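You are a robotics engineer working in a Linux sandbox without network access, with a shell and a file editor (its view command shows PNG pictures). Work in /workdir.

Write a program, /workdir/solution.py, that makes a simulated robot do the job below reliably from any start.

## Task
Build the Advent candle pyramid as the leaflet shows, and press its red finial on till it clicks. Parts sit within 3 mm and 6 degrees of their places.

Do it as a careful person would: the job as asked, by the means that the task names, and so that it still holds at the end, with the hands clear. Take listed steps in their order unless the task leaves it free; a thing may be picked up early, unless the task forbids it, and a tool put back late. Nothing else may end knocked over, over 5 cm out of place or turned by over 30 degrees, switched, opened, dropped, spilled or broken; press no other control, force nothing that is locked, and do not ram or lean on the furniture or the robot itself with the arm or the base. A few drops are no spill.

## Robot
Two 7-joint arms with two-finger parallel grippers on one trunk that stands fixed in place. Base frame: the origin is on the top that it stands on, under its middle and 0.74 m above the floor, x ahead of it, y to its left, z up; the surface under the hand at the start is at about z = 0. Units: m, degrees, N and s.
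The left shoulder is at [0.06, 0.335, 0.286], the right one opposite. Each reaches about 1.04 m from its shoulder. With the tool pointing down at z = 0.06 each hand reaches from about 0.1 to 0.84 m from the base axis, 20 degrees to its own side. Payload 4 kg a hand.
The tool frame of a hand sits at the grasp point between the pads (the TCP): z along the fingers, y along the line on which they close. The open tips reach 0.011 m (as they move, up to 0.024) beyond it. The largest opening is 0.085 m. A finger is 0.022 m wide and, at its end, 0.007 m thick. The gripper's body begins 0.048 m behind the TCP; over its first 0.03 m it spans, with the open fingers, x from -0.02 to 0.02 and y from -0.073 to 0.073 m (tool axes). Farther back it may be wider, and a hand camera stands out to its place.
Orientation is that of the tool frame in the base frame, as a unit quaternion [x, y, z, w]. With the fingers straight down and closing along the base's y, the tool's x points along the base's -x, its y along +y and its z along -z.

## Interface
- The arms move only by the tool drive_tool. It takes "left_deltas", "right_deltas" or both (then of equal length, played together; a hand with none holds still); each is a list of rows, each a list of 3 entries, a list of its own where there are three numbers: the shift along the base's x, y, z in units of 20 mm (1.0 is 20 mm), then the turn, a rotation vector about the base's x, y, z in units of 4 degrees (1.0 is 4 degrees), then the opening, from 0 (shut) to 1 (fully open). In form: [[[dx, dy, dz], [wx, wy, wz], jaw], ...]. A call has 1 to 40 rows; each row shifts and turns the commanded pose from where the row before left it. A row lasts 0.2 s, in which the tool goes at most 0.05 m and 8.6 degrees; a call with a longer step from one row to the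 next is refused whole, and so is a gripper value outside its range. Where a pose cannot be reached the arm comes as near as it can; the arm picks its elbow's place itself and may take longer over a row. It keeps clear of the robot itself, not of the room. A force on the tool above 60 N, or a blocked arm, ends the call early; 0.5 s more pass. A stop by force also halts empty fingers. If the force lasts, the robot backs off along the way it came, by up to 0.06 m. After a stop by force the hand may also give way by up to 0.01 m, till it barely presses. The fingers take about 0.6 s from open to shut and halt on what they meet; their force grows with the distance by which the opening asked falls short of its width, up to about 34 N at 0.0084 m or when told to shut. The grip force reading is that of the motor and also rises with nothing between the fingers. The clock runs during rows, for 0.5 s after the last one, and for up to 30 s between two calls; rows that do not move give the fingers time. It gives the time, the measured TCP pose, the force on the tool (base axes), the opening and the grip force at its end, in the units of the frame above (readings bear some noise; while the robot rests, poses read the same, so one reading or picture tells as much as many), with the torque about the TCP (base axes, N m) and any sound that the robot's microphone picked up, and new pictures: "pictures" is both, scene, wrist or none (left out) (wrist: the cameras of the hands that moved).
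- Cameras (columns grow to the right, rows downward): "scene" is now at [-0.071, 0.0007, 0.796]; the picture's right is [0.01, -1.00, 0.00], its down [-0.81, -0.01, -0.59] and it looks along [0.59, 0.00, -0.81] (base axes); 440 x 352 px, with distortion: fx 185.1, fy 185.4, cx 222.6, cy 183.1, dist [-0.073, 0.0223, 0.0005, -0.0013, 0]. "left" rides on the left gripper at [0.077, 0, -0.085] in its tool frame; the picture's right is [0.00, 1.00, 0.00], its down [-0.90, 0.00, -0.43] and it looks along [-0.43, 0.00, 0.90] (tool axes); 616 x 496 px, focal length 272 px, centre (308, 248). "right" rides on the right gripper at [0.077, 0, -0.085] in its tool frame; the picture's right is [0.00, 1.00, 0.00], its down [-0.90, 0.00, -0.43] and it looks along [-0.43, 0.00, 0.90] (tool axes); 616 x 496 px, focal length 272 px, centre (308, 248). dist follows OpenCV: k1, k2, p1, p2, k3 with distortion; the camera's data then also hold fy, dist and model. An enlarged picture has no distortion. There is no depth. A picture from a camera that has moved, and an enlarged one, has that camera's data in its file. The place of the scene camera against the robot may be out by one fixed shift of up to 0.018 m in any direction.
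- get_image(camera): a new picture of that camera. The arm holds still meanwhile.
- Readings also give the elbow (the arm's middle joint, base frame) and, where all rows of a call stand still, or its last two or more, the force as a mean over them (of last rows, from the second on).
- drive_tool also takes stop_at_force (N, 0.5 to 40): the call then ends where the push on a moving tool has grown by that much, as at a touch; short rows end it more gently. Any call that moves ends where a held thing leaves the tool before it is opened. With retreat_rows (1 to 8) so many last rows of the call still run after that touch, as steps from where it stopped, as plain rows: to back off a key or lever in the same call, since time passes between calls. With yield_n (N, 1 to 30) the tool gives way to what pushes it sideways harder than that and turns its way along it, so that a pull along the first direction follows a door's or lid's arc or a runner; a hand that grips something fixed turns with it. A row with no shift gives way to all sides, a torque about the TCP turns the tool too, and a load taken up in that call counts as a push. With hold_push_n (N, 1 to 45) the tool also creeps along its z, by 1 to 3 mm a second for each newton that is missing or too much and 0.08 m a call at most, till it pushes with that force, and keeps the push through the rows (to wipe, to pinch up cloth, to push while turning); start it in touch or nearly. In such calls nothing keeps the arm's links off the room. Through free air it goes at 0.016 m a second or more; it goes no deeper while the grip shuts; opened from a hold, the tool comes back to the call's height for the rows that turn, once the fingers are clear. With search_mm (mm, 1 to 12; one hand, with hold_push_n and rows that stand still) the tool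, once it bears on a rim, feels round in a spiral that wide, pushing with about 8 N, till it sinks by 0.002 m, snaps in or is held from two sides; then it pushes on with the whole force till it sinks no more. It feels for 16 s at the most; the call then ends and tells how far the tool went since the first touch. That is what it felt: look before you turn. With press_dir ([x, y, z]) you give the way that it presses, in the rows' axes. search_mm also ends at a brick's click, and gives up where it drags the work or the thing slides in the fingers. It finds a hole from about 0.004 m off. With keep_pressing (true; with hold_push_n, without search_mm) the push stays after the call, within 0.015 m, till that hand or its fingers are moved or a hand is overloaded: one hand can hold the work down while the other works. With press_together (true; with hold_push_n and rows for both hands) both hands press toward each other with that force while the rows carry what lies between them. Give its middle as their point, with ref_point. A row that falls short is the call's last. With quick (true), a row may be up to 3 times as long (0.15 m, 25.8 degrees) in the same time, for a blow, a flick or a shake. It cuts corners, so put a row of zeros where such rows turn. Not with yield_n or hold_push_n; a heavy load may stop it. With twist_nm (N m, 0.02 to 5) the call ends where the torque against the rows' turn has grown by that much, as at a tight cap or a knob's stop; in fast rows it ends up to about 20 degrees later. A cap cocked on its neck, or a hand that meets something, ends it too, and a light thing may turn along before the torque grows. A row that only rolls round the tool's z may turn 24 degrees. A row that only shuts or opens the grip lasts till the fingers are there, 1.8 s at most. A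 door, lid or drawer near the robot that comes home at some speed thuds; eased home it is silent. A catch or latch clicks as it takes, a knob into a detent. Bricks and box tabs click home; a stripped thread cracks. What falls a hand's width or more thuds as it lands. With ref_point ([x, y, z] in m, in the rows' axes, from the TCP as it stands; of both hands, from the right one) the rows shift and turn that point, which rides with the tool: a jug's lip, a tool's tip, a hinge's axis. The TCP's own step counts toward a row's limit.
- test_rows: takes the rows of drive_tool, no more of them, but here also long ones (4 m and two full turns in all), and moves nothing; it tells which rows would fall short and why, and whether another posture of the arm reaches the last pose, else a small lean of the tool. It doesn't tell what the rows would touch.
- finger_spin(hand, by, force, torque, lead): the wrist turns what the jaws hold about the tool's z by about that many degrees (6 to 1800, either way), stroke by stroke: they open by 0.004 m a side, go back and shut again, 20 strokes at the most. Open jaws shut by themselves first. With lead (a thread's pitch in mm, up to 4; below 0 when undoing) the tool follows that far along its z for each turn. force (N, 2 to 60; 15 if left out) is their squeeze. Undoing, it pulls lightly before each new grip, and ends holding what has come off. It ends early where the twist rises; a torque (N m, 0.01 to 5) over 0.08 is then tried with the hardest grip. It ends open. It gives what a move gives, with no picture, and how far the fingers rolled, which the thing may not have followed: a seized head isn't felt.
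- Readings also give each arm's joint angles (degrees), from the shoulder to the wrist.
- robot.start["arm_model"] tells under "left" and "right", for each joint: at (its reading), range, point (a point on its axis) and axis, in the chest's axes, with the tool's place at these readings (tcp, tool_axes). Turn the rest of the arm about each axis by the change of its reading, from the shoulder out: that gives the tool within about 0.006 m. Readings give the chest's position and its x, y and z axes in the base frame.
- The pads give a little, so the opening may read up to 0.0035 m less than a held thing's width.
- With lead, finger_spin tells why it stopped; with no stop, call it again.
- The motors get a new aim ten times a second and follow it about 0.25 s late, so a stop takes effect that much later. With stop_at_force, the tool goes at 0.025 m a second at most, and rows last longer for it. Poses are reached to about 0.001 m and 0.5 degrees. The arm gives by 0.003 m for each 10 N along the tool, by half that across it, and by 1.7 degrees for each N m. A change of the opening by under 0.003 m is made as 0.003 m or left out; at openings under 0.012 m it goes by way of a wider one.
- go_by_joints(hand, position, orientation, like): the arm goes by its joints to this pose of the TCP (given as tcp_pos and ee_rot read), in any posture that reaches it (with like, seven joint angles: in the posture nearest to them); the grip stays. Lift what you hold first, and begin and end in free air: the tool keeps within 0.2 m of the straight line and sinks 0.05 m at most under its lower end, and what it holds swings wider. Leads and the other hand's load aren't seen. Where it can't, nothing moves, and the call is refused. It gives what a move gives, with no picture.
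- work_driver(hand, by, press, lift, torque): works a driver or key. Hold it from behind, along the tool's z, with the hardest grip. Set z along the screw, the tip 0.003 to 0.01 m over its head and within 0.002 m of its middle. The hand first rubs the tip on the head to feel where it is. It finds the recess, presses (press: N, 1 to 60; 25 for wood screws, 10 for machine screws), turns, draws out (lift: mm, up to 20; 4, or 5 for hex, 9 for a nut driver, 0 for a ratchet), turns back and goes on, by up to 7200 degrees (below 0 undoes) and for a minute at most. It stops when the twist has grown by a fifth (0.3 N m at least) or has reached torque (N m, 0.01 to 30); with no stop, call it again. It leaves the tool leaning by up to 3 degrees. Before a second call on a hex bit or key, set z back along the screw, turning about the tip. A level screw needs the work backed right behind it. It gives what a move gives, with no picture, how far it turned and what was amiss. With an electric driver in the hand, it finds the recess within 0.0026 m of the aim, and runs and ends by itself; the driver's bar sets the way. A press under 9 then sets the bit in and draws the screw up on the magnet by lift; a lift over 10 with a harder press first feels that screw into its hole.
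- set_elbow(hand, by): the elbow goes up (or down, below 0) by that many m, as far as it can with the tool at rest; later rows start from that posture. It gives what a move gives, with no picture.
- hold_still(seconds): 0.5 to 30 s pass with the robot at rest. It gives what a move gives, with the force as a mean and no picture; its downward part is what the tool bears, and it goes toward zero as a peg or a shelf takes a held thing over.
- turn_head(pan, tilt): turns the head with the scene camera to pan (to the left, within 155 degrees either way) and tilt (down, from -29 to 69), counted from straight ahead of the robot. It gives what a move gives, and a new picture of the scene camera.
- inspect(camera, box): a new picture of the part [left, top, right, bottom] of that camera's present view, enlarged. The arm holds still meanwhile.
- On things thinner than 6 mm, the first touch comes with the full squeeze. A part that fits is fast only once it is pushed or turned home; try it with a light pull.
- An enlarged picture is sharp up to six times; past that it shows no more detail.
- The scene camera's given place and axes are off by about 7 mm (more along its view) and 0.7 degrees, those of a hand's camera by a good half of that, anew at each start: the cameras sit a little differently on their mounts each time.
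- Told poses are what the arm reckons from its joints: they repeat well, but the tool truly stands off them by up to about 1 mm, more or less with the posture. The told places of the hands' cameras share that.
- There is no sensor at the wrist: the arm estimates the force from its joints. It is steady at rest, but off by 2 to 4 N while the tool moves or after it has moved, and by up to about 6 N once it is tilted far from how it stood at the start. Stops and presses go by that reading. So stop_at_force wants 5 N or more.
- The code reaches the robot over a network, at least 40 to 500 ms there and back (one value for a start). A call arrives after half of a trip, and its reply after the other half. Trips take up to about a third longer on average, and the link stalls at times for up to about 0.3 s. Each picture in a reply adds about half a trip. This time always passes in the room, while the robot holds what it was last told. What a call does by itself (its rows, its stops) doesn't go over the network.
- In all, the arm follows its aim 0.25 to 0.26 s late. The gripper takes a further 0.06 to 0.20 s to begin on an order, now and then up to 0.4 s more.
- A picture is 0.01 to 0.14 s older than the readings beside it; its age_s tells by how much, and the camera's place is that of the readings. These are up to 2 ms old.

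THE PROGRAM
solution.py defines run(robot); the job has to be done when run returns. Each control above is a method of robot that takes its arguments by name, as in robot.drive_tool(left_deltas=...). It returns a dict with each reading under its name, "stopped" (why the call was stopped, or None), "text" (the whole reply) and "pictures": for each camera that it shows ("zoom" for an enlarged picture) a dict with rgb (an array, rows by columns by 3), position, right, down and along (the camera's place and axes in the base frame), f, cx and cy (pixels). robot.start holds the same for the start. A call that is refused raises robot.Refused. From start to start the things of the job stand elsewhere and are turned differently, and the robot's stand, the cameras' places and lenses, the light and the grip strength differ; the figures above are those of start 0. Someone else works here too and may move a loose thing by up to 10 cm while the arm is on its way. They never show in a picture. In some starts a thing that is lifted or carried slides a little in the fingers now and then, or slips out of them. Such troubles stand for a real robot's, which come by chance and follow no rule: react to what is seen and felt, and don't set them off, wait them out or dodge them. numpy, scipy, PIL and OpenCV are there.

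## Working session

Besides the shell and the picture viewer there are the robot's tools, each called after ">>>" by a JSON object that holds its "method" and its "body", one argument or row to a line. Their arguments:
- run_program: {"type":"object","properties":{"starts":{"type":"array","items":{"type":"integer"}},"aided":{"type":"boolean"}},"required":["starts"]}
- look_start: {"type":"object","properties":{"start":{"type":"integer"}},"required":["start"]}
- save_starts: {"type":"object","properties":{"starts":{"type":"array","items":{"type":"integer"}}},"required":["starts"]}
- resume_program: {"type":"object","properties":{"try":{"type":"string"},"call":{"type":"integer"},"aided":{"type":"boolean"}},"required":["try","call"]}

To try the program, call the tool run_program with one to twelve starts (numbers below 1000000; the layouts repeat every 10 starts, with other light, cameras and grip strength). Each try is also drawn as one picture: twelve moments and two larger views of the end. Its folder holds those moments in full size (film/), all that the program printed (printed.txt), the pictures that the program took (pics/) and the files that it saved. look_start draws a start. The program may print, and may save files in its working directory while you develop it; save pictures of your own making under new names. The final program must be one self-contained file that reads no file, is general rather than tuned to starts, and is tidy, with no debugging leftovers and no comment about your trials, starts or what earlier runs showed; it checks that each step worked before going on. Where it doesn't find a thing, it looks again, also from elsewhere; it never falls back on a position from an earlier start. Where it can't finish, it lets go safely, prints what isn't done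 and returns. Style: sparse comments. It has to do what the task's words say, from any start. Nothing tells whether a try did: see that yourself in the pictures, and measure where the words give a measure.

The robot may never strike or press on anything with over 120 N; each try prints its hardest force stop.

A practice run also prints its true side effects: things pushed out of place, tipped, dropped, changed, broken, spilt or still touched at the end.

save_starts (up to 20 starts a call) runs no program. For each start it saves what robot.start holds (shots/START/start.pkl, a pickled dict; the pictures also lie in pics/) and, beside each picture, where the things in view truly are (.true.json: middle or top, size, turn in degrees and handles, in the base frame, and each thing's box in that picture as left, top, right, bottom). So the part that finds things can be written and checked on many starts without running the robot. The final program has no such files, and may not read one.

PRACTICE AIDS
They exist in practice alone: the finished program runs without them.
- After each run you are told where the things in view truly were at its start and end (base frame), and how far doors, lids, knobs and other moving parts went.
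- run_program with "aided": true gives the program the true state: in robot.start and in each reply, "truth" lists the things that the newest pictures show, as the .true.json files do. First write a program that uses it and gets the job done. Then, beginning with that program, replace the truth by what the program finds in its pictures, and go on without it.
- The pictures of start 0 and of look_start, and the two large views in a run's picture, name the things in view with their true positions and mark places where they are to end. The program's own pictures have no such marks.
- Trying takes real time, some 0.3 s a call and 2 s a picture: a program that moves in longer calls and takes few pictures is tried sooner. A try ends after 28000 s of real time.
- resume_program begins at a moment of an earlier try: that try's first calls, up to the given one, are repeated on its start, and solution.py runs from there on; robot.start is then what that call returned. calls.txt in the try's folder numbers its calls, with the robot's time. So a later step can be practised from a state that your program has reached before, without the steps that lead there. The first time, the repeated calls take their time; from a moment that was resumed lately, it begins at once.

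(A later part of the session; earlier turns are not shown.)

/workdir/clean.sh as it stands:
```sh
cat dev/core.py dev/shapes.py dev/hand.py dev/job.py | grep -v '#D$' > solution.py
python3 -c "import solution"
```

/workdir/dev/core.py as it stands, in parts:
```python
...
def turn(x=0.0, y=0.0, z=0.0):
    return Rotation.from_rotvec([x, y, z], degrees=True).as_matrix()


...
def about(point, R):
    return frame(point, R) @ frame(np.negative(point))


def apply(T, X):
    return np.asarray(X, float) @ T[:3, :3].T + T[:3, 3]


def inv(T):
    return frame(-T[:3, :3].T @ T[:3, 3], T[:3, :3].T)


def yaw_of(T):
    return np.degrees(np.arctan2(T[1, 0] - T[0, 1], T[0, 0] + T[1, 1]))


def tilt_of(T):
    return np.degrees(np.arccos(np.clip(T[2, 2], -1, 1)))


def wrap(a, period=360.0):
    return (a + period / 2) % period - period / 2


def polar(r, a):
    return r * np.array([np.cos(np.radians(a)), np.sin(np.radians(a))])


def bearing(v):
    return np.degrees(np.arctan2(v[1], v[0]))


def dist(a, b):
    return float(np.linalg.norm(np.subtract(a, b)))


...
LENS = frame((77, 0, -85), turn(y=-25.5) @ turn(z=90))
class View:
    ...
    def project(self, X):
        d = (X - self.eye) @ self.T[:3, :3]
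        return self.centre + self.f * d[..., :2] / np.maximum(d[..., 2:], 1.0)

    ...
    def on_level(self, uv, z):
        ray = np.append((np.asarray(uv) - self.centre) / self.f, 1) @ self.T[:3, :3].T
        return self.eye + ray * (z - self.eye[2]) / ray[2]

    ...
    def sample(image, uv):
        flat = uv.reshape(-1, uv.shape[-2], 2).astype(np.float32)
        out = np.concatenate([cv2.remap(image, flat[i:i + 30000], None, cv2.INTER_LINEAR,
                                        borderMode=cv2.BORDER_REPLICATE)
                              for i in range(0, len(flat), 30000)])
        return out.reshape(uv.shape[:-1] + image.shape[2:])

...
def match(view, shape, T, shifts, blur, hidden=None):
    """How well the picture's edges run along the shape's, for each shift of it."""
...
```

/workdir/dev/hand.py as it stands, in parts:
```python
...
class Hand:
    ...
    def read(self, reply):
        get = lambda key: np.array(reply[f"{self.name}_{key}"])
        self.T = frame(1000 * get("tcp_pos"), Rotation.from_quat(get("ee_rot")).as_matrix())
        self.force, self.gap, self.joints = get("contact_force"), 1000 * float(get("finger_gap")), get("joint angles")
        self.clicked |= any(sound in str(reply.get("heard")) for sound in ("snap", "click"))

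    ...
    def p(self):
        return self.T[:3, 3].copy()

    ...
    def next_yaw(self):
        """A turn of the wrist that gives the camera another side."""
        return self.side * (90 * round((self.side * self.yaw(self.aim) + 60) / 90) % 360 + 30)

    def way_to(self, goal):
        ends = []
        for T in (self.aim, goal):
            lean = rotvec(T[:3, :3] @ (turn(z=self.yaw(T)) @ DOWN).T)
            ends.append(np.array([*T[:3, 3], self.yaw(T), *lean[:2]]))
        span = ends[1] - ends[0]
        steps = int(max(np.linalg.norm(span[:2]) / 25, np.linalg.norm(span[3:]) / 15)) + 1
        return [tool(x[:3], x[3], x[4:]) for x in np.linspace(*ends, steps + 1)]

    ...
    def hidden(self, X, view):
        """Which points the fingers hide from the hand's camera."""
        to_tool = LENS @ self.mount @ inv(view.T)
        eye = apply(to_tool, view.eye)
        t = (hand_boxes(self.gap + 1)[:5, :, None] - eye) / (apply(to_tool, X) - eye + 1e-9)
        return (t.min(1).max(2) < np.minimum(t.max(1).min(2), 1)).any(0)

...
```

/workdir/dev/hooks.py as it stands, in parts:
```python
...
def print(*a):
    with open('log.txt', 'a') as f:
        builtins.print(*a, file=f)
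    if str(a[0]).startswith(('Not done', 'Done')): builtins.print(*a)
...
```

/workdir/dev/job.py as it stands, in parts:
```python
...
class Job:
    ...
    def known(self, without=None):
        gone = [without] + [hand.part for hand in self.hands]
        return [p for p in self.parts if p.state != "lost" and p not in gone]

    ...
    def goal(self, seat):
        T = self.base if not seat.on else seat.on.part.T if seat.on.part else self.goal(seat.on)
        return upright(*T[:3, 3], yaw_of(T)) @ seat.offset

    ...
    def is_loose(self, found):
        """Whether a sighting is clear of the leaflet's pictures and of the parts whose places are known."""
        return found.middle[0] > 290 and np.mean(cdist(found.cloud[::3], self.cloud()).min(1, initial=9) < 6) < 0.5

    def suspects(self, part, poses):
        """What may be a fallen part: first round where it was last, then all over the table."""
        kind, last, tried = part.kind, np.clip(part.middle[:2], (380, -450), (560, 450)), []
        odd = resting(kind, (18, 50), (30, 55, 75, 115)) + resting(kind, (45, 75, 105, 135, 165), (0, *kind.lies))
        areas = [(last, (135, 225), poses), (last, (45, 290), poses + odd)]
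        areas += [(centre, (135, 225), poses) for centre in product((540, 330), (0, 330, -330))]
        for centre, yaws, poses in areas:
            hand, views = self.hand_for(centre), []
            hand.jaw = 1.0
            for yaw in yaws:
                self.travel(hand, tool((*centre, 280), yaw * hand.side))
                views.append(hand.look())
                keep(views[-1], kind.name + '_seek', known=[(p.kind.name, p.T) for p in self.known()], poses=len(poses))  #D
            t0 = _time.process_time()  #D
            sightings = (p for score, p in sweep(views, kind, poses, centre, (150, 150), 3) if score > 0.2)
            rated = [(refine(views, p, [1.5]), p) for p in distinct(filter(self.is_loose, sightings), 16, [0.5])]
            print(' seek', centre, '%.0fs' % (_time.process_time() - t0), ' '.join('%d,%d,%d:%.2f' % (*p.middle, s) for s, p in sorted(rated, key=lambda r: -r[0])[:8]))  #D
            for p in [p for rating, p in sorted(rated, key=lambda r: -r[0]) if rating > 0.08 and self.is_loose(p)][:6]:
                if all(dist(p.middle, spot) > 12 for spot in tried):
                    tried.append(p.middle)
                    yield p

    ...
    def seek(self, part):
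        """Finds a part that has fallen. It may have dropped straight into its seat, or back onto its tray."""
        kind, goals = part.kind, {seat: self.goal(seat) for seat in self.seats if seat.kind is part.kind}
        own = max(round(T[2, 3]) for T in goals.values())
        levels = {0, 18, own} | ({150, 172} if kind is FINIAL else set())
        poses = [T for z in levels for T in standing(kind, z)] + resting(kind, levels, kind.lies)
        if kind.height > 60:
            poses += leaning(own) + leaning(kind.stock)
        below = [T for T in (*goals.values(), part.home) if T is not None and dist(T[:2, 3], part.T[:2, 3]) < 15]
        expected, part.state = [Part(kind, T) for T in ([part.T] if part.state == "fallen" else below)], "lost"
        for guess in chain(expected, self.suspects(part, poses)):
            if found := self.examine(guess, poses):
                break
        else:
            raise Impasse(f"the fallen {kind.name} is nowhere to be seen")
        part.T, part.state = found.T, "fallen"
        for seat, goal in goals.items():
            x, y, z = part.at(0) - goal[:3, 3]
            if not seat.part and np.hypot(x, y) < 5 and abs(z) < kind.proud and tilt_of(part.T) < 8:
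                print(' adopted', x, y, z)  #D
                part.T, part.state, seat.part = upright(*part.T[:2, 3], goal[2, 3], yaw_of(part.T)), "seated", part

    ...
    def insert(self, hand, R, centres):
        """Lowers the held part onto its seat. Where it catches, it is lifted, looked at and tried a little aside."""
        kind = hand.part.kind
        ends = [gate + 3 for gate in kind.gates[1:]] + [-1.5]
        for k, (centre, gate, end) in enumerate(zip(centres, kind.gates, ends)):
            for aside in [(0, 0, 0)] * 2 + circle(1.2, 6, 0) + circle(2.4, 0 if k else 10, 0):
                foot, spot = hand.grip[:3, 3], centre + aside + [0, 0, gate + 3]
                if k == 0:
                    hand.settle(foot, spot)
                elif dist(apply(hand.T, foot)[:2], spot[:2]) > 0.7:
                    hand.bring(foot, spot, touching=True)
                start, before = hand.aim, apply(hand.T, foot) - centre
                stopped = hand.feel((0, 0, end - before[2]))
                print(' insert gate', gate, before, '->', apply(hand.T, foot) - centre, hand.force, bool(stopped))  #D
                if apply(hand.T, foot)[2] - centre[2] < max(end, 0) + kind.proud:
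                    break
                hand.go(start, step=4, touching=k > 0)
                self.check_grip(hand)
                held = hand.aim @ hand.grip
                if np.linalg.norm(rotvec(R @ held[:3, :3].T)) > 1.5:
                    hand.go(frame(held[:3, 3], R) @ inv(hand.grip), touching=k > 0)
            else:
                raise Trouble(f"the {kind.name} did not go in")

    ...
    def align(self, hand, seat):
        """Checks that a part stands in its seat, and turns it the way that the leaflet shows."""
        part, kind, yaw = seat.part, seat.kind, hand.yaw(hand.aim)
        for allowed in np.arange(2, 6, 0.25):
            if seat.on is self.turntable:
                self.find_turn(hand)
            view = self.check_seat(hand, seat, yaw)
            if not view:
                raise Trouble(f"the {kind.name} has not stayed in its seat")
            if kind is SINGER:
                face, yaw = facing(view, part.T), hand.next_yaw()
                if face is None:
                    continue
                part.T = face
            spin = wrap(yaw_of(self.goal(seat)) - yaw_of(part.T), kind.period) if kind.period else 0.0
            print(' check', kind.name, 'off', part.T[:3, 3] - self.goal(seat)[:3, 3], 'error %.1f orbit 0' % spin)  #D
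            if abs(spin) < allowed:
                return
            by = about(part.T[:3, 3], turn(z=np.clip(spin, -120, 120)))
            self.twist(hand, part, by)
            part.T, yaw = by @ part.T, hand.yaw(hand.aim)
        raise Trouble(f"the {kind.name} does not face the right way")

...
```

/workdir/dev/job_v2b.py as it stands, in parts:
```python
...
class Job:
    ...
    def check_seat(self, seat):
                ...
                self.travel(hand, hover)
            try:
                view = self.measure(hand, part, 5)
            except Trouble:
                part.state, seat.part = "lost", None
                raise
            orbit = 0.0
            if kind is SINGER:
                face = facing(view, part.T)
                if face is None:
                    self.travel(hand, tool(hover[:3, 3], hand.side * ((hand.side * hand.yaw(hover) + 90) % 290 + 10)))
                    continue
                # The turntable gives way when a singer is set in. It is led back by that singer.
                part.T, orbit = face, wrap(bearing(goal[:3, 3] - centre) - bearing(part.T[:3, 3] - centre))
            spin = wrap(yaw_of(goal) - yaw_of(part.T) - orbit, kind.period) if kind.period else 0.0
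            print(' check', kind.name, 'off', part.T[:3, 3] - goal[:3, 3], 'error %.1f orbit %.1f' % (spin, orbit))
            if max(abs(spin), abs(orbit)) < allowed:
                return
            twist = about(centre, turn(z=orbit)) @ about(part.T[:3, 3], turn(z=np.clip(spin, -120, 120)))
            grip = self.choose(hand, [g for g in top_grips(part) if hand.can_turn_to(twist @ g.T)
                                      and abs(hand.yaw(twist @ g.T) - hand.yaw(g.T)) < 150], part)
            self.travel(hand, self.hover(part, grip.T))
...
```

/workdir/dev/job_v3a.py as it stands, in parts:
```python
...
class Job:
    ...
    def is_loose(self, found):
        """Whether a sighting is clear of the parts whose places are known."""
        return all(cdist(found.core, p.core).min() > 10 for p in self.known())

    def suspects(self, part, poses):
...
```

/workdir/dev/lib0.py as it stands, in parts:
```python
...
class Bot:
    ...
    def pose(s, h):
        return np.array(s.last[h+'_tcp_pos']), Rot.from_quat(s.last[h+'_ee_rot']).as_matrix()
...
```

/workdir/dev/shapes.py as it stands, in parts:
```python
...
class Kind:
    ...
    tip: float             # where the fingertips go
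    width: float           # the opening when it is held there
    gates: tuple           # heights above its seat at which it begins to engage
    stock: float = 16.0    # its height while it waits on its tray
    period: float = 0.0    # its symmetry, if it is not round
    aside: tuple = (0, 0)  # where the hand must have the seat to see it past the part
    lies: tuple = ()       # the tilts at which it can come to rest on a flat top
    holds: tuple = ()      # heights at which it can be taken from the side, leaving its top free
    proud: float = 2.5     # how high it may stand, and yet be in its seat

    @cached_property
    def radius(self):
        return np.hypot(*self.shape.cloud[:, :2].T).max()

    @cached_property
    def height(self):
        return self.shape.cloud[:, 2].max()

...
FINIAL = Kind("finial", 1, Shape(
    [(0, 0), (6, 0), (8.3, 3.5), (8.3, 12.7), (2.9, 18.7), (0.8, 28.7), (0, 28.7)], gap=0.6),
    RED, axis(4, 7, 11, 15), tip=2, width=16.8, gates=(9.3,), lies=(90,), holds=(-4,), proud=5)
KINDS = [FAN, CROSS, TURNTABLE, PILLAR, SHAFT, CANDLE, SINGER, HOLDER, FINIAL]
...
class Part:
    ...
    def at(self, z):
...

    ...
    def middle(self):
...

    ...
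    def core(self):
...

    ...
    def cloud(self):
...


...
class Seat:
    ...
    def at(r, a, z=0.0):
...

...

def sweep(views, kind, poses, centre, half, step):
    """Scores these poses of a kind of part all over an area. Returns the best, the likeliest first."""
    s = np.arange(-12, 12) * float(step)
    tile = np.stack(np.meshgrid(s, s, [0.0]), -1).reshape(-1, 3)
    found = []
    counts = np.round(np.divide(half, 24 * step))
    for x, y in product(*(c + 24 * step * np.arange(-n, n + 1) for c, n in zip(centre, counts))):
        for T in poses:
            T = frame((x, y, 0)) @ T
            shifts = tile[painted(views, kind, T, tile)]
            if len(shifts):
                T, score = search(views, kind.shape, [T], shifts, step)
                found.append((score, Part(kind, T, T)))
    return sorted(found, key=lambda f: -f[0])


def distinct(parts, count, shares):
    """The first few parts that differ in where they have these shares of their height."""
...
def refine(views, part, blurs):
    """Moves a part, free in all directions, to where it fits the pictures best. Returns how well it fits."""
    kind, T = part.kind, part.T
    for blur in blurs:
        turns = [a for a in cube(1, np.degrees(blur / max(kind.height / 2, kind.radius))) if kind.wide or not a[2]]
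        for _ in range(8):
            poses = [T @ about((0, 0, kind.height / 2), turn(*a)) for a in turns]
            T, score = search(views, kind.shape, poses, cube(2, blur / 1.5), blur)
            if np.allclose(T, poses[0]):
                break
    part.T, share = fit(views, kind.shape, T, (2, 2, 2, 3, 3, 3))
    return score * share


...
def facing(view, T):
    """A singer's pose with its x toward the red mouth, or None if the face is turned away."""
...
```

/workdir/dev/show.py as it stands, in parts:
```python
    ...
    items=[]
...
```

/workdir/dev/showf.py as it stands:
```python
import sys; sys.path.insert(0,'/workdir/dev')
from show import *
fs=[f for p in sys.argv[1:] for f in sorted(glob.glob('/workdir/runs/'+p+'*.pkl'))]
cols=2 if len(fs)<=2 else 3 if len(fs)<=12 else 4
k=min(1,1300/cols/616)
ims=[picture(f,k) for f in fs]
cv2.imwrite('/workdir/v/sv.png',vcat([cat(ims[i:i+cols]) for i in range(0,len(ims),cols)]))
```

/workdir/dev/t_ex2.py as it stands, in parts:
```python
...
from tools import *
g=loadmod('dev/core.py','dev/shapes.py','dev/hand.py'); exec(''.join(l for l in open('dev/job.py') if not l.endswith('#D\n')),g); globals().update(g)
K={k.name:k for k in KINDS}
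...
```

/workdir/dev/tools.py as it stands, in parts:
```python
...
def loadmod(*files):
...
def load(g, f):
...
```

```bash
cd /workdir; grep -n "DROP pillar L" -A 140 runs/033_start631/log.txt | grep -v "chose\|grip \[\| turn \|measure [hc]" | head -70 | cut -c1-150; echo; grep -n "pillar did not go in" -B 60 runs/033_start624/log.txt | grep -v chose | cut -c1-215 | head -40
```

```text
172:DROP pillar L row 3 [ 354.9 -231.9  154.3]
173-   [349 drive_tool] the held thing left the tool
174-Trouble: the pillar slipped out of the fingers
175-base right [556.26 -50.66  20.  ] yaw 6.1 score 0.72
177- examine pillar [ 355.36 -232.07   70.41] tilt 179.9 axis [-0.  0. -1.] low 4.9 [0.31 1.   0.31 1.   0.31 1.   0.31 1.   0.31 1.   0.23 1.  ]
182- measure singer [543.87 -81.51  30.99] moved [ 0.15 -0.5  -0.01] yaw -113.5 score 0.75 share 0.78
183- measure singer [537.99 -26.45  30.98] moved [ 0.34  0.04 -0.01] yaw 126.4 score 0.79 share 0.78
184- measure singer [588.29 -48.94  31.01] moved [ 0.38 -0.58  0.01] yaw 8.3 score 0.78 share 0.74
185-singer call 376
187- measure singer [588.31 -49.01  31.  ] moved [-0.19  0.33  0.01] yaw 8.3 score 0.79 share 0.74
188- check singer off [-0.1 -0.2 -0. ] error 3.8 orbit 0
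190- closed yaw -237 lean 0 gap 18.1 [0.3 0.6 0.9] off [-0.36  0.42 -0.36]
192- measure singer [587.48 -48.33  31.  ] moved [-0.32  0.34  0.  ] yaw 6.4 score 0.71 share 0.77
193- check singer off [-0.42  0.14 -0.  ] error -9.8 orbit 0
195- closed yaw -239 lean 0 gap 18.1 [ 0.7 -0.1  0.6] off [-0.23  0.23  0.04]
197- measure singer [587.59 -48.97  31.  ] moved [ 0.19 -0.19 -0.  ] yaw 6.2 score 0.75 share 0.79
199- measure singer [588.01 -48.71  31.  ] moved [0.4  0.23 0.  ] yaw 6.1 score 0.68 share 0.76
201- measure singer [587.7  -49.48  30.99] moved [-0.58 -1.03 -0.  ] yaw 6.0 score 0.73 share 0.74
203- measure singer [588.1  -49.57  31.  ] moved [0.43 0.48 0.01] yaw 6.2 score 0.78 share 0.74
204- check singer off [ 0.02 -0.36 -0.  ] error 10.0 orbit 0
206- closed yaw -244 lean 0 gap 18.1 [0.6 0.4 0.7] off [ 0.14 -0.51  0.34]
208- measure singer [587.12 -48.71  31.01] moved [-0.47  0.44  0.01] yaw 6.1 score 0.73 share 0.79
209- check singer off [-0.45  0.09 -0.  ] error -9.6 orbit 0
211- closed yaw -239 lean 0 gap 18.1 [1.1 0.6 0.2] off [ 0.23 -0.18  0.04]
213- measure singer [587.54 -48.93  31.  ] moved [ 0.13 -0.06  0.  ] yaw 6.3 score 0.73 share 0.82
215- measure singer [587.83 -48.72  31.  ] moved [0.24 0.17 0.  ] yaw 6.3 score 0.68 share 0.78
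217- measure singer [587.19 -48.73  30.99] moved [-0.81 -0.26 -0.01] yaw 6.1 score 0.72 share 0.75
219- measure singer [587.6  -49.17  31.01] moved [ 0.82 -0.61  0.01] yaw 6.3 score 0.79 share 0.75
220- check singer off [-0.07 -0.68 -0.  ] error 9.7 orbit 0
222- closed yaw -243 lean 0 gap 18.1 [ 0.1 -0.5 -0.6] off [ 0.05 -0.61 -0.06]
224- measure singer [587.17 -48.97  31.  ] moved [-0.39  0.7   0.01] yaw 5.5 score 0.72 share 0.74
225- check singer off [-0.47  0.03 -0.  ] error -11.1 orbit 0
227- closed yaw -238 lean 0 gap 18.1 [ 0.  -0.1  1.5] off [-0.12  0.17  0.24]
229- measure singer [587.28 -48.87  31.  ] moved [0.29 0.29 0.  ] yaw 6.0 score 0.73 share 0.82
231- measure singer [587.56 -48.89  31.  ] moved [ 0.32 -0.15  0.  ] yaw 6.0 score 0.67 share 0.79
233- measure singer [587.9  -49.17  31.  ] moved [-0.06 -0.33  0.01] yaw 5.6 score 0.73 share 0.76
235- measure singer [587.71 -48.95  31.  ] moved [-0.4   0.45  0.  ] yaw 5.6 score 0.77 share 0.73
236- check singer off [-0.32  0.27 -0.  ] error 9.7 orbit 0
238- closed yaw -244 lean 0 gap 18.1 [ 0.1 -0.4  0.2] off [-0.17 -0.33 -0.36]
239-Trouble: the singer does not face the right way
240-base right [555.83 -51.43  20.  ] yaw 6.1 score 0.73
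246- measure singer [543.55 -81.15  30.99] moved [ 0.33  0.29 -0.01] yaw -114.1 score 0.73 share 0.75
247- measure singer [538.16 -26.94  30.99] moved [ 0.32 -0.62 -0.01] yaw 125.9 score 0.79 share 0.79
248- measure singer [587.74 -49.24  31.  ] moved [ 0.21 -0.78 -0.  ] yaw 5.9 score 0.80 share 0.73
249-singer call 507
251- measure singer [587.73 -49.25  31.  ] moved [-0.29  0.28  0.  ] yaw 6.0 score 0.80 share 0.72
252- check singer off [-0.39 -0.23 -0.  ] error -1.0 orbit 0
253-singer call 509
255- measure singer [538.19 -26.39  30.99] moved [-0.23  0.97 -0.  ] yaw 126.0 score 0.79 share 0.80
256- check singer off [ 0.67  0.11 -0.  ] error -4.8 orbit 0
258- closed yaw -184 lean 0 gap 18.1 [ 0.8 -1.1  0.6] off [-0.   -0.28  0.04]
260- measure singer [537.   -26.69  30.99] moved [-0.62 -0.18 -0.  ] yaw 125.8 score 0.69 share 0.76
262- measure singer [537.74 -26.1   30.99] moved [ 0.7   0.53 -0.  ] yaw 125.8 score 0.66 share 0.81
264- measure singer [537.69 -26.39  31.  ] moved [-0.6  -0.82  0.  ] yaw 125.9 score 0.75 share 0.73
265- check singer off [ 0.15 -0.36 -0.  ] error 4.8 orbit 0
267- closed yaw -179 lean 0 gap 18.4 [-0.6  0.1  0.7] off [ 0.01  0.31 -0.06]
269- measure singer [537.3 -26.3  31. ] moved [-0.32  0.49  0.  ] yaw 125.6 score 0.71 share 0.78
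271- measure singer [537.39 -25.65  31.  ] moved [ 0.13  0.71 -0.  ] yaw 125.7 score 0.68 share 0.80
273- measure singer [537.56 -25.76  31.  ] moved [ 0.31 -0.68  0.01] yaw 125.8 score 0.74 share 0.74
274- check singer off [ 0.27  0.16 -0.  ] error -0.9 orbit 0
275-singer call 546
277- measure singer [543.45 -81.36  30.99] moved [ 0.17 -0.43 -0.01] yaw -114.6 score 0.74 share 0.77
279- measure singer [543.27 -81.86  30.99] moved [-0.1  -0.47 -0.  ] yaw -114.8 score 0.75 share 0.77
281- measure singer [543.16 -81.76  30.99] moved [-0.51  0.6  -0.01] yaw -114.3 score 0.74 share 0.77
283- measure singer [543.25 -81.35  30.99] moved [ 0.11  0.57 -0.01] yaw -114.1 score 0.71 share 0.75
284- check singer off [ 0.3   0.33 -0.01] error -0.4 orbit 0
285-pillar call 558
286- examine pillar [ 355.51 -232.14   81.24] tilt 0.1 axis [ 0. -0.  1.] low 4.7 [0.3  1.   0.32 1.   0.32 1.   0.32 1.   0.31 1.   0.28 1.  ]
287- clear grips 38
289- closed yaw -120 lean 0 gap 15.6 [ 0.7 -0.2  0.9] off [ 0.33 -0.49 -0.05]

221- closed yaw -180 lean 0 gap 15.6 [-0.5 -1.6  0.2] off [ 0.36 -0.08  0.  ]
223- seat yaw -179 [ 489.15 -101.59   20.  ] moved [-0.51 -0.26  0.  ] score 0.89 share 0.98
224- seat yaw -179 [ 488.82 -101.5    20.  ] moved [-0.32  0.09  0.  ] score 0.56 share 0.69
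225-SWUNG
226- grip [ -0.36  -0.2  118.3 ] moved [ 0.35  0.19 17.06] [-0.   -1.17 -0.  ] score 0.41 share 0.61 gap 15.2 | slid [ 1.   0.  16.5] [0. 0. 0.] 0.51 vs 0.41 share 0
227-   [475 drive_tool] stopped in row 8 (right hand): the force on the tool changed by as much as was asked; the commanded pose now lies on the row's line, as far along as the tool got
228- insert gate 11 [ 0.38 -0.21 13.87] -> [1.49 0.39 3.99] [-1.1 -0.8  1.4] True
229- grip [ -0.    -0.02 135.36] moved [0.  0.2 0. ] [-0.19  0.   -0.  ] score 0.64 share 0.59 gap 15.2 | slid [1.06 0.   1.48] [-0.  1.  0.] 0.65 vs 0.64 share 0
230-   [484 drive_tool] stopped in row 4 (right hand): the force on the tool changed by as much as was asked; the commanded pose now lies on the row's line, as far along as the tool got
231- insert gate 11 [ 0.9   1.43 15.79] -> [ 0.56 -0.01 15.67] [-1.2  0.  -0.4] True
232-SLID
233- grip [ -0.     0.19 135.36] moved [ 0.   -1.71  1.66] [ 0.95  0.   -0.  ] score 0.58 share 0.46 gap 15.2 | slid [ 2.07 -2.92  0.95] [ 1.5   1.   -0.01] 0.61 vs 0.58 share 0
234-   [492 drive_tool] stopped in row 5 (right hand): the force on the tool changed by as much as was asked; the commanded pose now lies on the row's line, as far along as the tool got
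235- insert gate 11 [ 1.48 -0.31 14.51] -> [ 1.58  0.79 14.01] [-0.4 -0.4 -0.4] True
236- grip [ -0.    -1.53 137.02] moved [0. 1. 0.] [-0.56  0.   -0.  ] score 0.60 share 0.52 gap 15.2 | slid [1.07 0.   0.48] [ 0.  1. -0.] 0.62 vs 0.60 share 0
237-   [501 drive_tool] stopped in row 5 (right hand): the force on the tool changed by as much as was asked; the commanded pose now lies on the row's line, as far along as the tool got
238- insert gate 11 [ 1.09  1.29 13.91] -> [ 1.51  1.4  13.53] [-1.9 -1.3  0. ] True
239- grip [  0.    -0.53 137.02] moved [-0.    1.58  0.  ] [-0.77 -0.    0.  ] score 0.58 share 0.64 gap 15.2 | slid [-1.    2.96  0.48] [-1.5 -0.  -0. ] 0.59 vs 0.58 share 0
240-   [506 drive_tool] stopped in row 9 (right hand): the force on the tool changed by as much as was asked; the commanded pose now lies on the row's line, as far along as the tool got
241- insert gate 11 [-0.47  0.91 14.51] -> [0.23 0.81 2.91] [-0.4 -0.6  0.6] True
242- grip [  0.     1.05 137.02] moved [0.   0.78 0.  ] [-0.32 -0.   -0.  ] score 0.60 share 0.48 gap 15.2 | slid [1.06 0.   0.98] [0. 1. 0.] 0.62 vs 0.60 share 0
243-   [515 drive_tool] stopped in row 8 (right hand): the force on the tool changed by as much as was asked; the commanded pose now lies on the row's line, as far along as the tool got
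244- insert gate 11 [-0.86  0.61 14.11] -> [-1.07  0.3   2.91] [ 0.7 -0.7  0.2] True
245- grip [  0.     1.83 137.02] moved [0.   0.22 0.  ] [-0.11 -0.   -0.  ] score 0.62 share 0.49 gap 15.2 | slid [ 1.06  0.   -0.02] [ 0.  1. -0.] 0.64 vs 0.62 share 0
246- insert gate 11 [-0.36 -0.82 14.11] -> [ 0.61 -0.52  2.92] [-0.9 -1.5  8.4] False
247- grip [  0.     2.06 137.02] moved [ 0.   -1.15  0.  ] [ 0.57 -0.    0.  ] score 0.61 share 0.48 gap 15.2 | slid [ 1.06  0.   -0.02] [0. 1. 0.] 0.62 vs 0.61 share 0
248-   [525 drive_tool] stopped in row 5 (right hand): the force on the tool changed by as much as was asked; the commanded pose now lies on the row's line, as far along as the tool got
249- insert gate 11 [ 0.93 -0.77 13.81] -> [ 1.73 -1.04 13.31] [-1.7 -1.3  0.7] True
250- grip [  0.     0.91 137.02] moved [0.  0.9 0. ] [-0.48 -0.   -0.  ] score 0.61 share 0.54 gap 15.2 | slid [ 1.06  0.   -0.02] [-0.  1. -0.] 0.62 vs 0.61 share 0
251-   [532 drive_tool] stopped in row 5 (right hand): the force on the tool changed by as much as was asked; the commanded pose now lies on the row's line, as far along as the tool got
252- insert gate 11 [ 2.74  0.13 14.01] -> [ 3.39  0.16 13.53] [-1.  -1.2  1.2] True
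253- grip [  0.01   1.8  137.02] moved [0.   0.44 0.  ] [-0.26  0.   -0.  ] score 0.64 share 0.65 gap 15.2 | slid [ 0.  0. -1.] [0. 0. 0.] 0.64 vs 0.64 share 0
254-   [541 drive_tool] stopped in row 5 (right hand): the force on the tool changed by as much as was asked; the commanded pose now lies on the row's line, as far along as the tool got
255- insert gate 11 [ 2.09  1.42 14.33] -> [ 2.09  1.72 13.03] [-0.6  0.  -0.5] True
256- grip [  0.01   2.24 137.02] moved [-0.    0.68  0.  ] [-0.28 -0.    0.  ] score 0.62 share 0.59 gap 15.2 | slid [-1.  0.  0.] [0. 0. 0.] 0.63 vs 0.62 share 0
257-   [546 drive_tool] stopped in row 5 (right hand): the force on the tool changed by as much as was asked; the commanded pose now lies on the row's line, as far along as the tool got
258- insert gate 11 [ 0.89  2.24 14.03] -> [ 0.79  2.74 13.23] [-0.9 -1.1  0. ] True
259- grip [  0.     2.92 137.02] moved [-0.    0.61  0.  ] [-0.29  0.   -0.  ] score 0.59 share 0.55 gap 15.2 | slid [-1.   0.   0.5] [0. 0. 0.] 0.60 vs 0.59 share 0
260-   [552 drive_tool] stopped in row 5 (right hand): the force on the tool changed by as much as was asked; the commanded pose now lies on the row's line, as far along as the tool got
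261- insert gate 11 [-0.69  2.11 14.67] -> [ 0.11  2.11 13.07] [-1.  -2.2 -0.7] True
```

```bash
cd /workdir; ls runs/033_start629 | grep "fan_ex\|fan_seek" | head -8; ls runs/033_start630 | grep "candle_ex\|candle_seek" | head -8;  ls runs/033_start628 | grep "pillar_ex" | head -3; grep -n "DROP candle" -A 6 runs/033_start630/log.txt | cut -c1-260
```

```text
594_fan_examine0.pkl
594_fan_examine1.pkl
594_fan_examine2.pkl
596_fan_seek.pkl
598_fan_seek.pkl
600_fan_seek.pkl
602_fan_seek.pkl
608_fan_examine0.pkl
446_candle_examine0.pkl
446_candle_examine1.pkl
446_candle_examine2.pkl
448_candle_seek.pkl
450_candle_seek.pkl
457_candle_examine0.pkl
457_candle_examine1.pkl
457_candle_examine2.pkl
666_pillar_examine0.pkl
666_pillar_examine1.pkl
666_pillar_examine2.pkl
208:DROP candle H row 17 [502.6  35.1 167.9]
209-   [435 drive_tool] the held thing left the tool
210-Trouble: the candle slipped out of the fingers
211-base left [543.88 -32.29  20.  ] yaw -14.0 score 0.70
212- turn 0.2 moved [0.21 0.08 0.01] by 0.2 score 0.76
213- examine candle [501.2   34.91  41.67] tilt 158.7 axis [ 0.14  0.34 -0.93] low 6.7 [0.12 1.   0.18 1.   0.16 1.   0.1  1.  ]
214- seek [502.58  34.9 ] 12s 584,-102,60:0.52 475,-74,59:0.44 475,-73,63:0.43 588,-124,21:0.26 589,-129,13:0.22 465,-95,20:0.19 478,-92,15:0.15 476,-97,6:0.15
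```

```bash
cd /workdir; ls runs/033_start624 | grep pillar_grip | head -4; python3 dev/showf.py 033_start629/594_fan_examine0 033_start629/594_fan_examine1 033_start629/596 033_start630/446_candle_examine0 033_start630/446_candle_examine1 033_start630/448 033_start630/450 033_start628/666_pillar_examine0 033_start624/46[0-9]_pillar_grip
```

```text
399_pillar_grip.pkl
423_pillar_grip.pkl
447_pillar_grip.pkl
471_pillar_grip.pkl
```

View /workdir/v/sv.png

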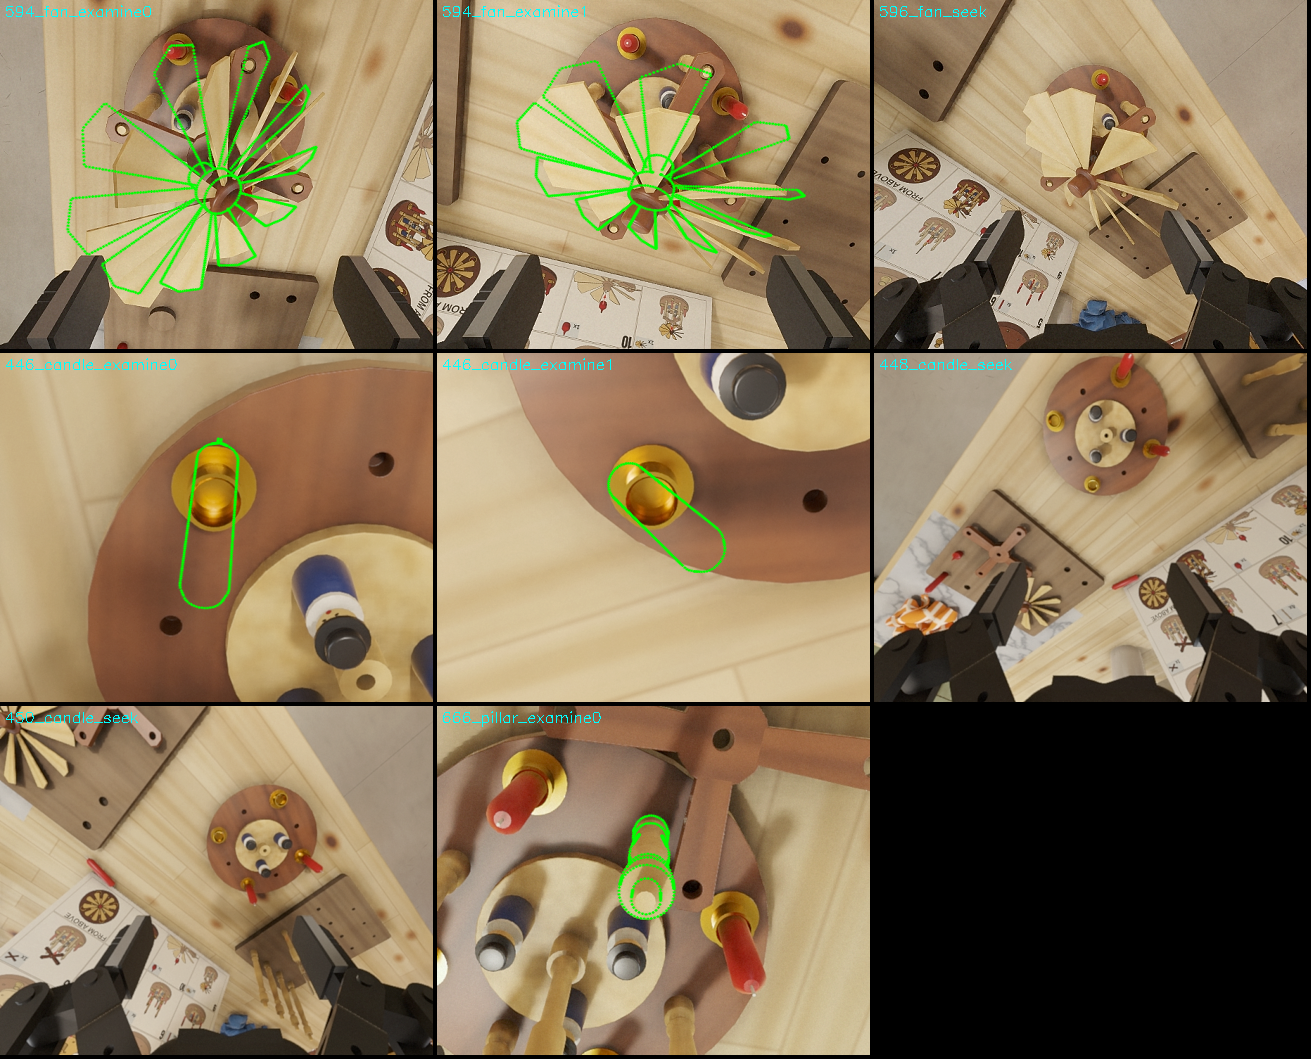

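```bash
cd /workdir; python3 - <<'E'
def sub(f, a, b):
    s=open(f).read(); assert s.count(a)==1, (f, a, s.count(a)); open(f,'w').write(s.replace(a,b))
J='dev/job.py'; S='dev/shapes.py'; H='dev/hand.py'
sub(S, """    proud: float = 2.5     # how high it may stand, and yet be in its seat
""", "")
sub(S, ", proud=5)", ")")
sub(J, "max(end, 0) + kind.proud", "max(end, 0) + min(gate / 2, 5)")
sub(J, """            x, y, z = part.at(0) - goal[:3, 3]
            if not seat.part and np.hypot(x, y) < 5 and abs(z) < kind.proud and tilt_of(part.T) < 8:
                print(' adopted', x, y, z)  #D
""", """            off = np.abs([part.at(z) - apply(goal, (0, 0, z)) for z in (0, kind.height)])
            if not seat.part and np.all(off < (4, 4, 5 if kind is FINIAL else 2.5)):
                print(' adopted', off.ravel())  #D
""")
sub(J, """        \"\"\"Whether a sighting is clear of the leaflet's pictures and of the parts whose places are known.\"\"\"
        return found.middle[0] > 290 and np.mean(cdist(found.cloud[::3], self.cloud()).min(1, initial=9) < 6) < 0.5
""", """        \"\"\"Whether a sighting is clear of the parts whose places are known.\"\"\"
        return np.mean(cdist(found.cloud[::3], self.cloud()).min(1, initial=9) < 6) < 0.5
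""")
sub(J, """            sightings = (p for score, p in sweep(views, kind, poses, centre, (150, 150), 3) if score > 0.2)
            rated = [(refine(views, p, [1.5]), p) for p in distinct(filter(self.is_loose, sightings), 16, [0.5])]
""", """            sightings = (p for score, p in sweep(views, kind, poses, centre, (150, 150), 3) if score > 0.2)
            rated = [(refine(views, p, [1.5]), p) for p in distinct(filter(self.is_loose, sightings), 16, [0.5])]
""")
sub(S, """                found.append((score, Part(kind, T, T)))
""", """                found.append((score * trust(T), Part(kind, T, T)))
""")
sub(S, """    return score * share
""", """    return score * share * trust(T)
""")
sub(S, """def sweep(views,""", '''def trust(T):
    """A sighting on the leaflet counts for less, as it may be one of its pictures."""
    return 1.0 if T[0, 3] > 290 else 0.6


def sweep(views,''')
sub(H, '''    def way_to(self, goal):''', '''    def yaw_facing(self, T):
        """The turn of the wrist that brings the camera nearest to the front of a pose."""
        return self.side * np.clip(155 + wrap(self.side * (yaw_of(T) + 180) - 155), 10, 300)

    def way_to(self, goal):''')
sub(J, """                face, yaw = facing(view, part.T), hand.next_yaw()
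                if face is None:
                    continue
                part.T = face
""", """                face = facing(view, part.T)
                yaw = hand.next_yaw() if face is None else hand.yaw_facing(face)
                if abs(yaw - hand.yaw(hand.aim)) > 35:
                    continue
                part.T = face
""")
E
grep -n "def next_yaw" -A 4 dev/hand.py; python3 - <<'E'
import sys; sys.path.insert(0,'/workdir/dev')
from tools import *
g=loadmod('dev/core.py','dev/shapes.py','dev/hand.py'); globals().update({k:v for k,v in g.items() if not k.startswith('__')})
for a in range(0,330,10): print(a, 90*round((a+60)/90)%360+30, end=' | ')
print()
v=load(g,'/workdir/runs/033_start630/450_candle_seek'); k=616/433
for uv in [(88,860-706),(112,884-706),(10,870+70-706),(82,878-706),(165,937-706)]: print(v.on_level(np.array(uv)*k,7))
E
cat dev/t_ex2.py
```

```text
77:    def next_yaw(self):
78-        """A turn of the wrist that gives the camera another side."""
79-        return self.side * (90 * round((self.side * self.yaw(self.aim) + 60) / 90) % 360 + 30)
80-
81-    def yaw_facing(self, T):
0 120 | 10 120 | 20 120 | 30 120 | 40 120 | 50 120 | 60 120 | 70 120 | 80 210 | 90 210 | 100 210 | 110 210 | 120 210 | 130 210 | 140 210 | 150 210 | 160 210 | 170 300 | 180 300 | 190 300 | 200 300 | 210 300 | 220 300 | 230 300 | 240 300 | 250 300 | 260 30 | 270 30 | 280 30 | 290 30 | 300 30 | 310 30 | 320 30 | 
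[284.31 177.62   7.  ]
[271.56 115.89   7.  ]
[-37.09 207.78   7.  ]
[240.06 166.67   7.  ]
[236.98 -51.43   7.  ]
import sys, glob, os, time; sys.path.insert(0,'/workdir/dev')
from tools import *
g=loadmod('dev/core.py','dev/shapes.py','dev/hand.py'); exec(''.join(l for l in open('dev/job.py') if not l.endswith('#D\n')),g); globals().update(g)
K={k.name:k for k in KINDS}
def job_for(f,drop=None):
    job=Job.__new__(Job); job.hands=[]; job.parts=[Part(K[n],T) for n,T in pickle.load(open('runs/'+f,'rb'))['known']]
    return job
def poses_for(kind,own):
    levels={0,18,own}
    poses=[T for z in levels for T in standing(kind,z)]+resting(kind,levels,kind.lies)
    return poses+(leaning(own)+leaning(kind.stock) if kind.height>60 else [])
def share(job,p): return np.mean(cdist(p.cloud[::3],job.cloud()).min(1,initial=9)<6)
def ex(seekf,stem,own,guess=None):
    job=job_for(seekf); views=[load(g,'runs/'+stem+'%d'%k) for k in range(3)]; kind=K[stem.split('_')[2]]
    guess=Part(kind,views[0].extra['pose'] if guess is None else guess)
    rivals=[guess]+distinct((p for _,p in sweep(views,kind,poses_for(kind,own),guess.middle[:2],(0,0),2)),4,[0,1])
    print(stem,' | '.join('%.2f %s t%.0f sh%.2f %s'%(refine(views,p,(3,2,1)),p.middle.round(),tilt_of(p.T),share(job,p),painted(views,kind,p.T,STILL)[0]) for p in rivals))
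def sk(f1,f2,centre,own):
    job=job_for(f1); views=[load(g,'runs/'+f) for f in (f1,f2)]; kind=K[f1.split('_')[2]]
    t=time.time(); S=sweep(views,kind,poses_for(kind,own),centre,(150,150),3); t1=time.time()
    D=distinct(filter(job.is_loose,(p for s,p in S if s>0.2)),16,[0.5]); t2=time.time()
    R=sorted([(refine(views,p,[1.5]),p) for p in D],key=lambda r:-r[0])
    print(f1,'%.0f+%.0fs'%(t1-t,t2-t1),' | '.join('%.2f %s t%.0f sh%.2f'%(r,p.middle.round(),tilt_of(p.T),share(job,p)) for r,p in R[:7]))
if __name__=='__main__':
    ex('031_start603/513_pillar_seek.pkl','031_start603/511_pillar_examine',20,upright(586,-46,20))
    sk('031_start604/647_cross_seek.pkl','031_start604/649_cross_seek.pkl',(507,-35),140)
    sk('031_start606/210_singer_seek.pkl','031_start606/212_singer_seek.pkl',(544,-73),31)
    ex('031_start606/210_singer_seek.pkl','031_start606/218_singer_examine',31)
    ex('031_start606/238_singer_seek.pkl','031_start606/258_singer_examine',31)
    f=sorted(glob.glob('runs/031_start609/*shaft_seek.pkl'))[0][5:]
    ex(f,'031_start609/525_shaft_examine',51)
    f=sorted(glob.glob('runs/031_start605/*finial_seek.pkl'))[0][5:]
    ex(f,'031_start605/652_finial_examine',190)
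    ex(f,'031_start605/664_finial_examine',190)
    sk('031_start603/513_pillar_seek.pkl','031_start603/515_pillar_seek.pkl',(560,-46),20)
```

```bash
cd /workdir; cat dev/t_face.py; cat > dev/t_face2.py <<'E'
import sys, glob, re; sys.path.insert(0,'/workdir/dev')
from tools import *
g=loadmod('dev/core.py','dev/shapes.py','dev/hand.py'); globals().update({k:v for k,v in g.items() if not k.startswith('__')})
def fac(view,T,r):
    angles = bearing(apply(inv(T), view.eye)) + np.arange(-70, 71)
    zs=np.arange(31, 35, 0.3)
    X = np.array([[(*polar(r, a), z) for a in angles] for z in zs])
    _, a, b = view.sample(view.lab, view.project(apply(T, X))).T
    R = np.maximum(a - 0.5 * np.abs(b) - 4, 0); red=R.sum(1)
    if red.max() < 12: return None
    w=np.abs(angles - angles[red.argmax()]) < 12
    return yaw_of(T)+np.average(angles, weights=red*w), np.average(zs,weights=R[w].sum(0))
for d in sys.argv[1:]:
    for f in sorted(glob.glob('runs/%s_singer_measure.pkl'%d)):
        v=load(g,f); T=v.extra['pose']; e=v.eye-apply(T,(0,0,33))
        o=[fac(v,T,r) for r in (6,6.8,7.6,8.4)]
        if o[1]: print(f[5:22],T[:2,3].round(),'az %.0f el %.0f'%(wrap(bearing(e)-o[1][0]),np.degrees(np.arctan2(e[2],np.hypot(*e[:2])))),' '.join('%.1f(z%.1f)'%(wrap(x[0]),x[1]) if x else '-' for x in o))
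E
python3 dev/t_face2.py '033_start631/*' | cut -c1-140
```

```text
import sys,glob,re,os; sys.path.insert(0,'/workdir/dev')
from tools import *
g=loadmod('dev/core.py','dev/shapes.py','dev/hand.py'); globals().update(g)
def redness(view,T):
    angles = bearing(apply(inv(T), view.eye)) + np.arange(-70, 71)
    X = np.array([[(*polar(6.8, a), z) for a in angles] for z in np.arange(31, 35, 0.3)])
    _, a, b = view.sample(view.lab, view.project(apply(T, X))).T
    red = np.maximum(a - 0.5 * np.abs(b) - 4, 0).sum(1)
    e=apply(inv(T), view.eye)-[0,0,33]
    return red.max(), red.argmax()-70, np.degrees(np.arctan2(e[2],np.hypot(*e[:2])))
if __name__=='__main__':
  for d in sorted(glob.glob('runs/'+sys.argv[1])):
    out=[]
    for f in sorted(glob.glob(d+'/*_singer_measure.pkl'), key=lambda f:int(os.path.basename(f).split('_')[0])):
        v=load(g,f); r,a,e=redness(v,v.extra['pose'])
        out.append('%s:%.0f(%d,e%.0f)'%(os.path.basename(f).split('_')[0],r,a,e) if len(sys.argv)>2 else '%.0f'%r)
    print(d[5:],' '.join(out))
033_start631/167_ [ 589. -284.] az 2 el 71 -0.4(z31.1) -0.2(z32.9) -0.0(z34.7) -
033_start631/169_ [ 590. -284.] az 2 el 60 -0.5(z31.6) -0.2(z33.0) 0.0(z34.4) -
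033_start631/188_ [588. -49.] az 1 el 60 7.0(z31.6) 7.2(z32.9) 7.4(z34.3) -
033_start631/190_ [ 590. -336.] az 2 el 71 -0.6(z31.2) -0.2(z32.9) 0.1(z34.7) -
033_start631/192_ [ 590. -336.] az 2 el 60 -0.4(z31.6) -0.0(z33.0) 0.3(z34.4) -
033_start631/211_ [539. -27.] az 8 el 60 119.9(z31.5) 121.0(z32.8) 122.0(z34.2) 123.0(z34.9)
033_start631/228_ [538. -26.] az 27 el 60 121.9(z31.4) 125.8(z32.9) 129.2(z34.4) -
033_start631/230_ [ 590. -388.] az 1 el 60 -0.3(z31.6) -0.1(z33.0) 0.0(z34.4) -
033_start631/249_ [544. -81.] az 2 el 60 -113.8(z31.6) -113.4(z32.9) -113.1(z34.3) -112.8(z34.9)
033_start631/374_ [538. -26.] az -69 el 62 - 130.4(z32.5) - -
033_start631/376_ [588. -49.] az 59 el 60 - 3.0(z32.4) 13.9(z34.7) -
033_start631/378_ [588. -49.] az 59 el 60 - 2.4(z32.4) 13.6(z34.7) -
033_start631/389_ [587. -48.] az -68 el 60 - 15.9(z32.2) - -
033_start631/411_ [588. -50.] az 66 el 61 - -4.1(z32.4) 9.0(z34.8) -
033_start631/422_ [587. -49.] az -68 el 60 - 15.4(z32.3) - -
033_start631/442_ [588. -49.] az 66 el 60 - -3.6(z32.4) 9.8(z34.8) -
033_start631/455_ [587. -49.] az -68 el 60 - 16.1(z32.1) 3.7(z34.8) -
033_start631/475_ [588. -49.] az 66 el 60 - -4.1(z32.6) - -
033_start631/505_ [538. -27.] az -69 el 61 - 130.9(z32.5) - -
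033_start631/507_ [588. -49.] az 55 el 60 - 7.0(z32.7) 16.8(z34.7) -
033_start631/509_ [588. -49.] az 55 el 60 - 6.8(z32.7) 16.6(z34.7) -
033_start631/512_ [538. -26.] az -69 el 62 - 130.6(z32.2) - -
033_start631/529_ [538. -26.] az 31 el 60 116.6(z31.4) 121.4(z32.9) 125.4(z34.4) -
033_start631/546_ [538. -26.] az 26 el 60 123.0(z31.4) 126.8(z32.9) 130.0(z34.4) -
033_start631/558_ [543. -81.] az -4 el 60 -113.2(z31.6) -113.7(z33.0) -114.1(z34.3) -
033_start631/702_ [588. -49.] az 53 el 66 - 7.4(z32.8) - -
033_start631/781_ [588. -49.] az -41 el 72 - 11.8(z32.3) - -
```

```bash
cd /workdir; cat > dev/t_face3.py <<'E'
import sys, glob, re; sys.path.insert(0,'/workdir/dev')
from tools import *
g=loadmod('dev/core.py','dev/shapes.py','dev/hand.py'); globals().update({k:v for k,v in g.items() if not k.startswith('__')})
def fac(view,T,r):
    angles = bearing(apply(inv(T), view.eye)) + np.arange(-70, 71)
    zs=np.arange(31, 35, 0.3)+(r-6.8)*1.8
    X = np.array([[(*polar(r, a), z) for a in angles] for z in zs])
    _, a, b = view.sample(view.lab, view.project(apply(T, X))).T
    R = np.maximum(a - 0.5 * np.abs(b) - 4, 0); red=R.sum(1)
    if red.max() < 12: return np.nan
    w=np.abs(angles - angles[red.argmax()]) < 12
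    return yaw_of(T)+np.average(angles, weights=red*w)
rs=(6.8,7.1,7.4,7.7); rows=[]; miss=np.zeros(4); pairs=[]
for d in sorted(glob.glob('runs/0[23][0-9]_start*')):
    if d<'runs/024': continue
    L=[]
    for f in sorted(glob.glob(d+'/*_singer_measure.pkl'), key=lambda f:int(f.split('/')[-1].split('_')[0])):
        v=load(g,f); T=v.extra['pose']; e=v.eye-apply(T,(0,0,33))
        o=np.array([fac(v,T,r) for r in rs]); n=int(f.split('/')[-1].split('_')[0])
        if T[2,3]<20: miss+=np.isnan(o)
        if not np.isnan(o).any(): L.append((n,T[:3,3],wrap(bearing(e)-o[2]),o))
    ref=[o for n,p,az,o in L if p[2]<20 and abs(az)<8 and n<300]
    if ref: rows+=[(az,*wrap(o-np.median(ref,0))) for n,p,az,o in L if p[2]<20 and abs(az)>18 and n<260]
    pairs+=[(b[2]-a[2],*wrap(b[3]-a[3])) for a,b in zip(L,L[1:]) if dist(a[1],b[1])<4 and b[0]-a[0]<6 and abs(b[2]-a[2])>40]
rows=np.array(rows); rows=rows[np.abs(rows[:,3])<12]
print(len(rows),'tray: slope',np.median(rows[:,1:]/rows[:,:1],0)*30,'sd',(rows[:,1:]*np.sign(rows[:,:1])).std(0),'miss',miss)
pairs=np.array(pairs); print(len(pairs)); print(pairs.round(1)[:20])
E
timeout 550 python3 dev/t_face3.py
```

```text
22 tray: slope [-2.07  0.13  2.05  3.75] sd [1.25 1.04 0.92 0.75] miss [5. 5. 5. 6.]
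2
[[-129.5  -27.7  -26.7  -26.   -25.9]
 [  81.7   35.2   44.8   14.8   57.2]]
```

```bash
cd /workdir; python3 - <<'E'
def sub(f, a, b):
    s=open(f).read(); assert s.count(a)==1, (f, a, s.count(a)); open(f,'w').write(s.replace(a,b))
J='dev/job.py'; S='dev/shapes.py'; H='dev/hand.py'
sub(S, "polar(6.8, a), z) for a in angles] for z in np.arange(31, 35, 0.3)]", "polar(7.1, a), z) for a in angles] for z in np.arange(31.5, 35.5, 0.3)]")
sub(J, """                yaw = hand.next_yaw() if face is None else hand.yaw_facing(face)
                if abs(yaw - hand.yaw(hand.aim)) > 35:
                    continue
""", """                if face is None or abs(bearing(apply(inv(face), view.eye))) > 42:
                    yaw = hand.next_yaw() if face is None else hand.yaw_facing(face)
                    continue
""")
E
sh clean.sh
cat > dev/t_slide3.py <<'E'
import sys, glob, re; sys.path.insert(0,'/workdir/dev')
from tools import *
g=loadmod('dev/core.py','dev/shapes.py','dev/hand.py'); globals().update({k:v for k,v in g.items() if not k.startswith('__')})
K={k.name:k for k in KINDS}
class H: pass
n=0
for f in sorted(glob.glob('runs/%s_grip.pkl'%sys.argv[1])):
    v=load(g,f); kind=K[f.split('_')[-2]]; grip=v.extra['before']
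    if kind.wide or kind.height<45: continue
    h=H(); h.gap=v.extra['gap']; h.mount=inv(LENS)@v.T; hid=lambda X,w: Hand.hidden(h,X,w)
    zs=np.arange(-5,30,0.5); sl=np.array(list(product([0],(0,-1,1),zs)))
    sc=np.max([match(v,kind.shape,about((0,0,24),turn(x=r))@grip,sl,1,hid).reshape(3,-1).max(0) for r in (0,-1.5,1.5)],0)
    a=sc[zs<13].argmax(); b=sc.argmax(); n+=1
    if a!=b or len(sys.argv)>2 or sc[a]-sc[zs>=13].max()<0.1: print(f[5:],'old %.1f %.2f far %.1f %.2f'%(zs[a],sc[a],zs[zs>=13][sc[zs>=13].argmax()],sc[zs>=13].max()))
print(n)
E
timeout 560 python3 dev/t_slide3.py '03[23]_start6[12][3-9]/*' | tail -30; python3 dev/t_slide3.py '033_start624/47[0-9]*' 1
```

```text
033_start624/471_pillar_grip.pkl old 12.5 0.41 far 21.5 0.58
213
033_start624/471_pillar_grip.pkl old 12.5 0.41 far 21.5 0.58
033_start624/477_pillar_grip.pkl old 0.5 0.64 far 13.0 0.43
2
```

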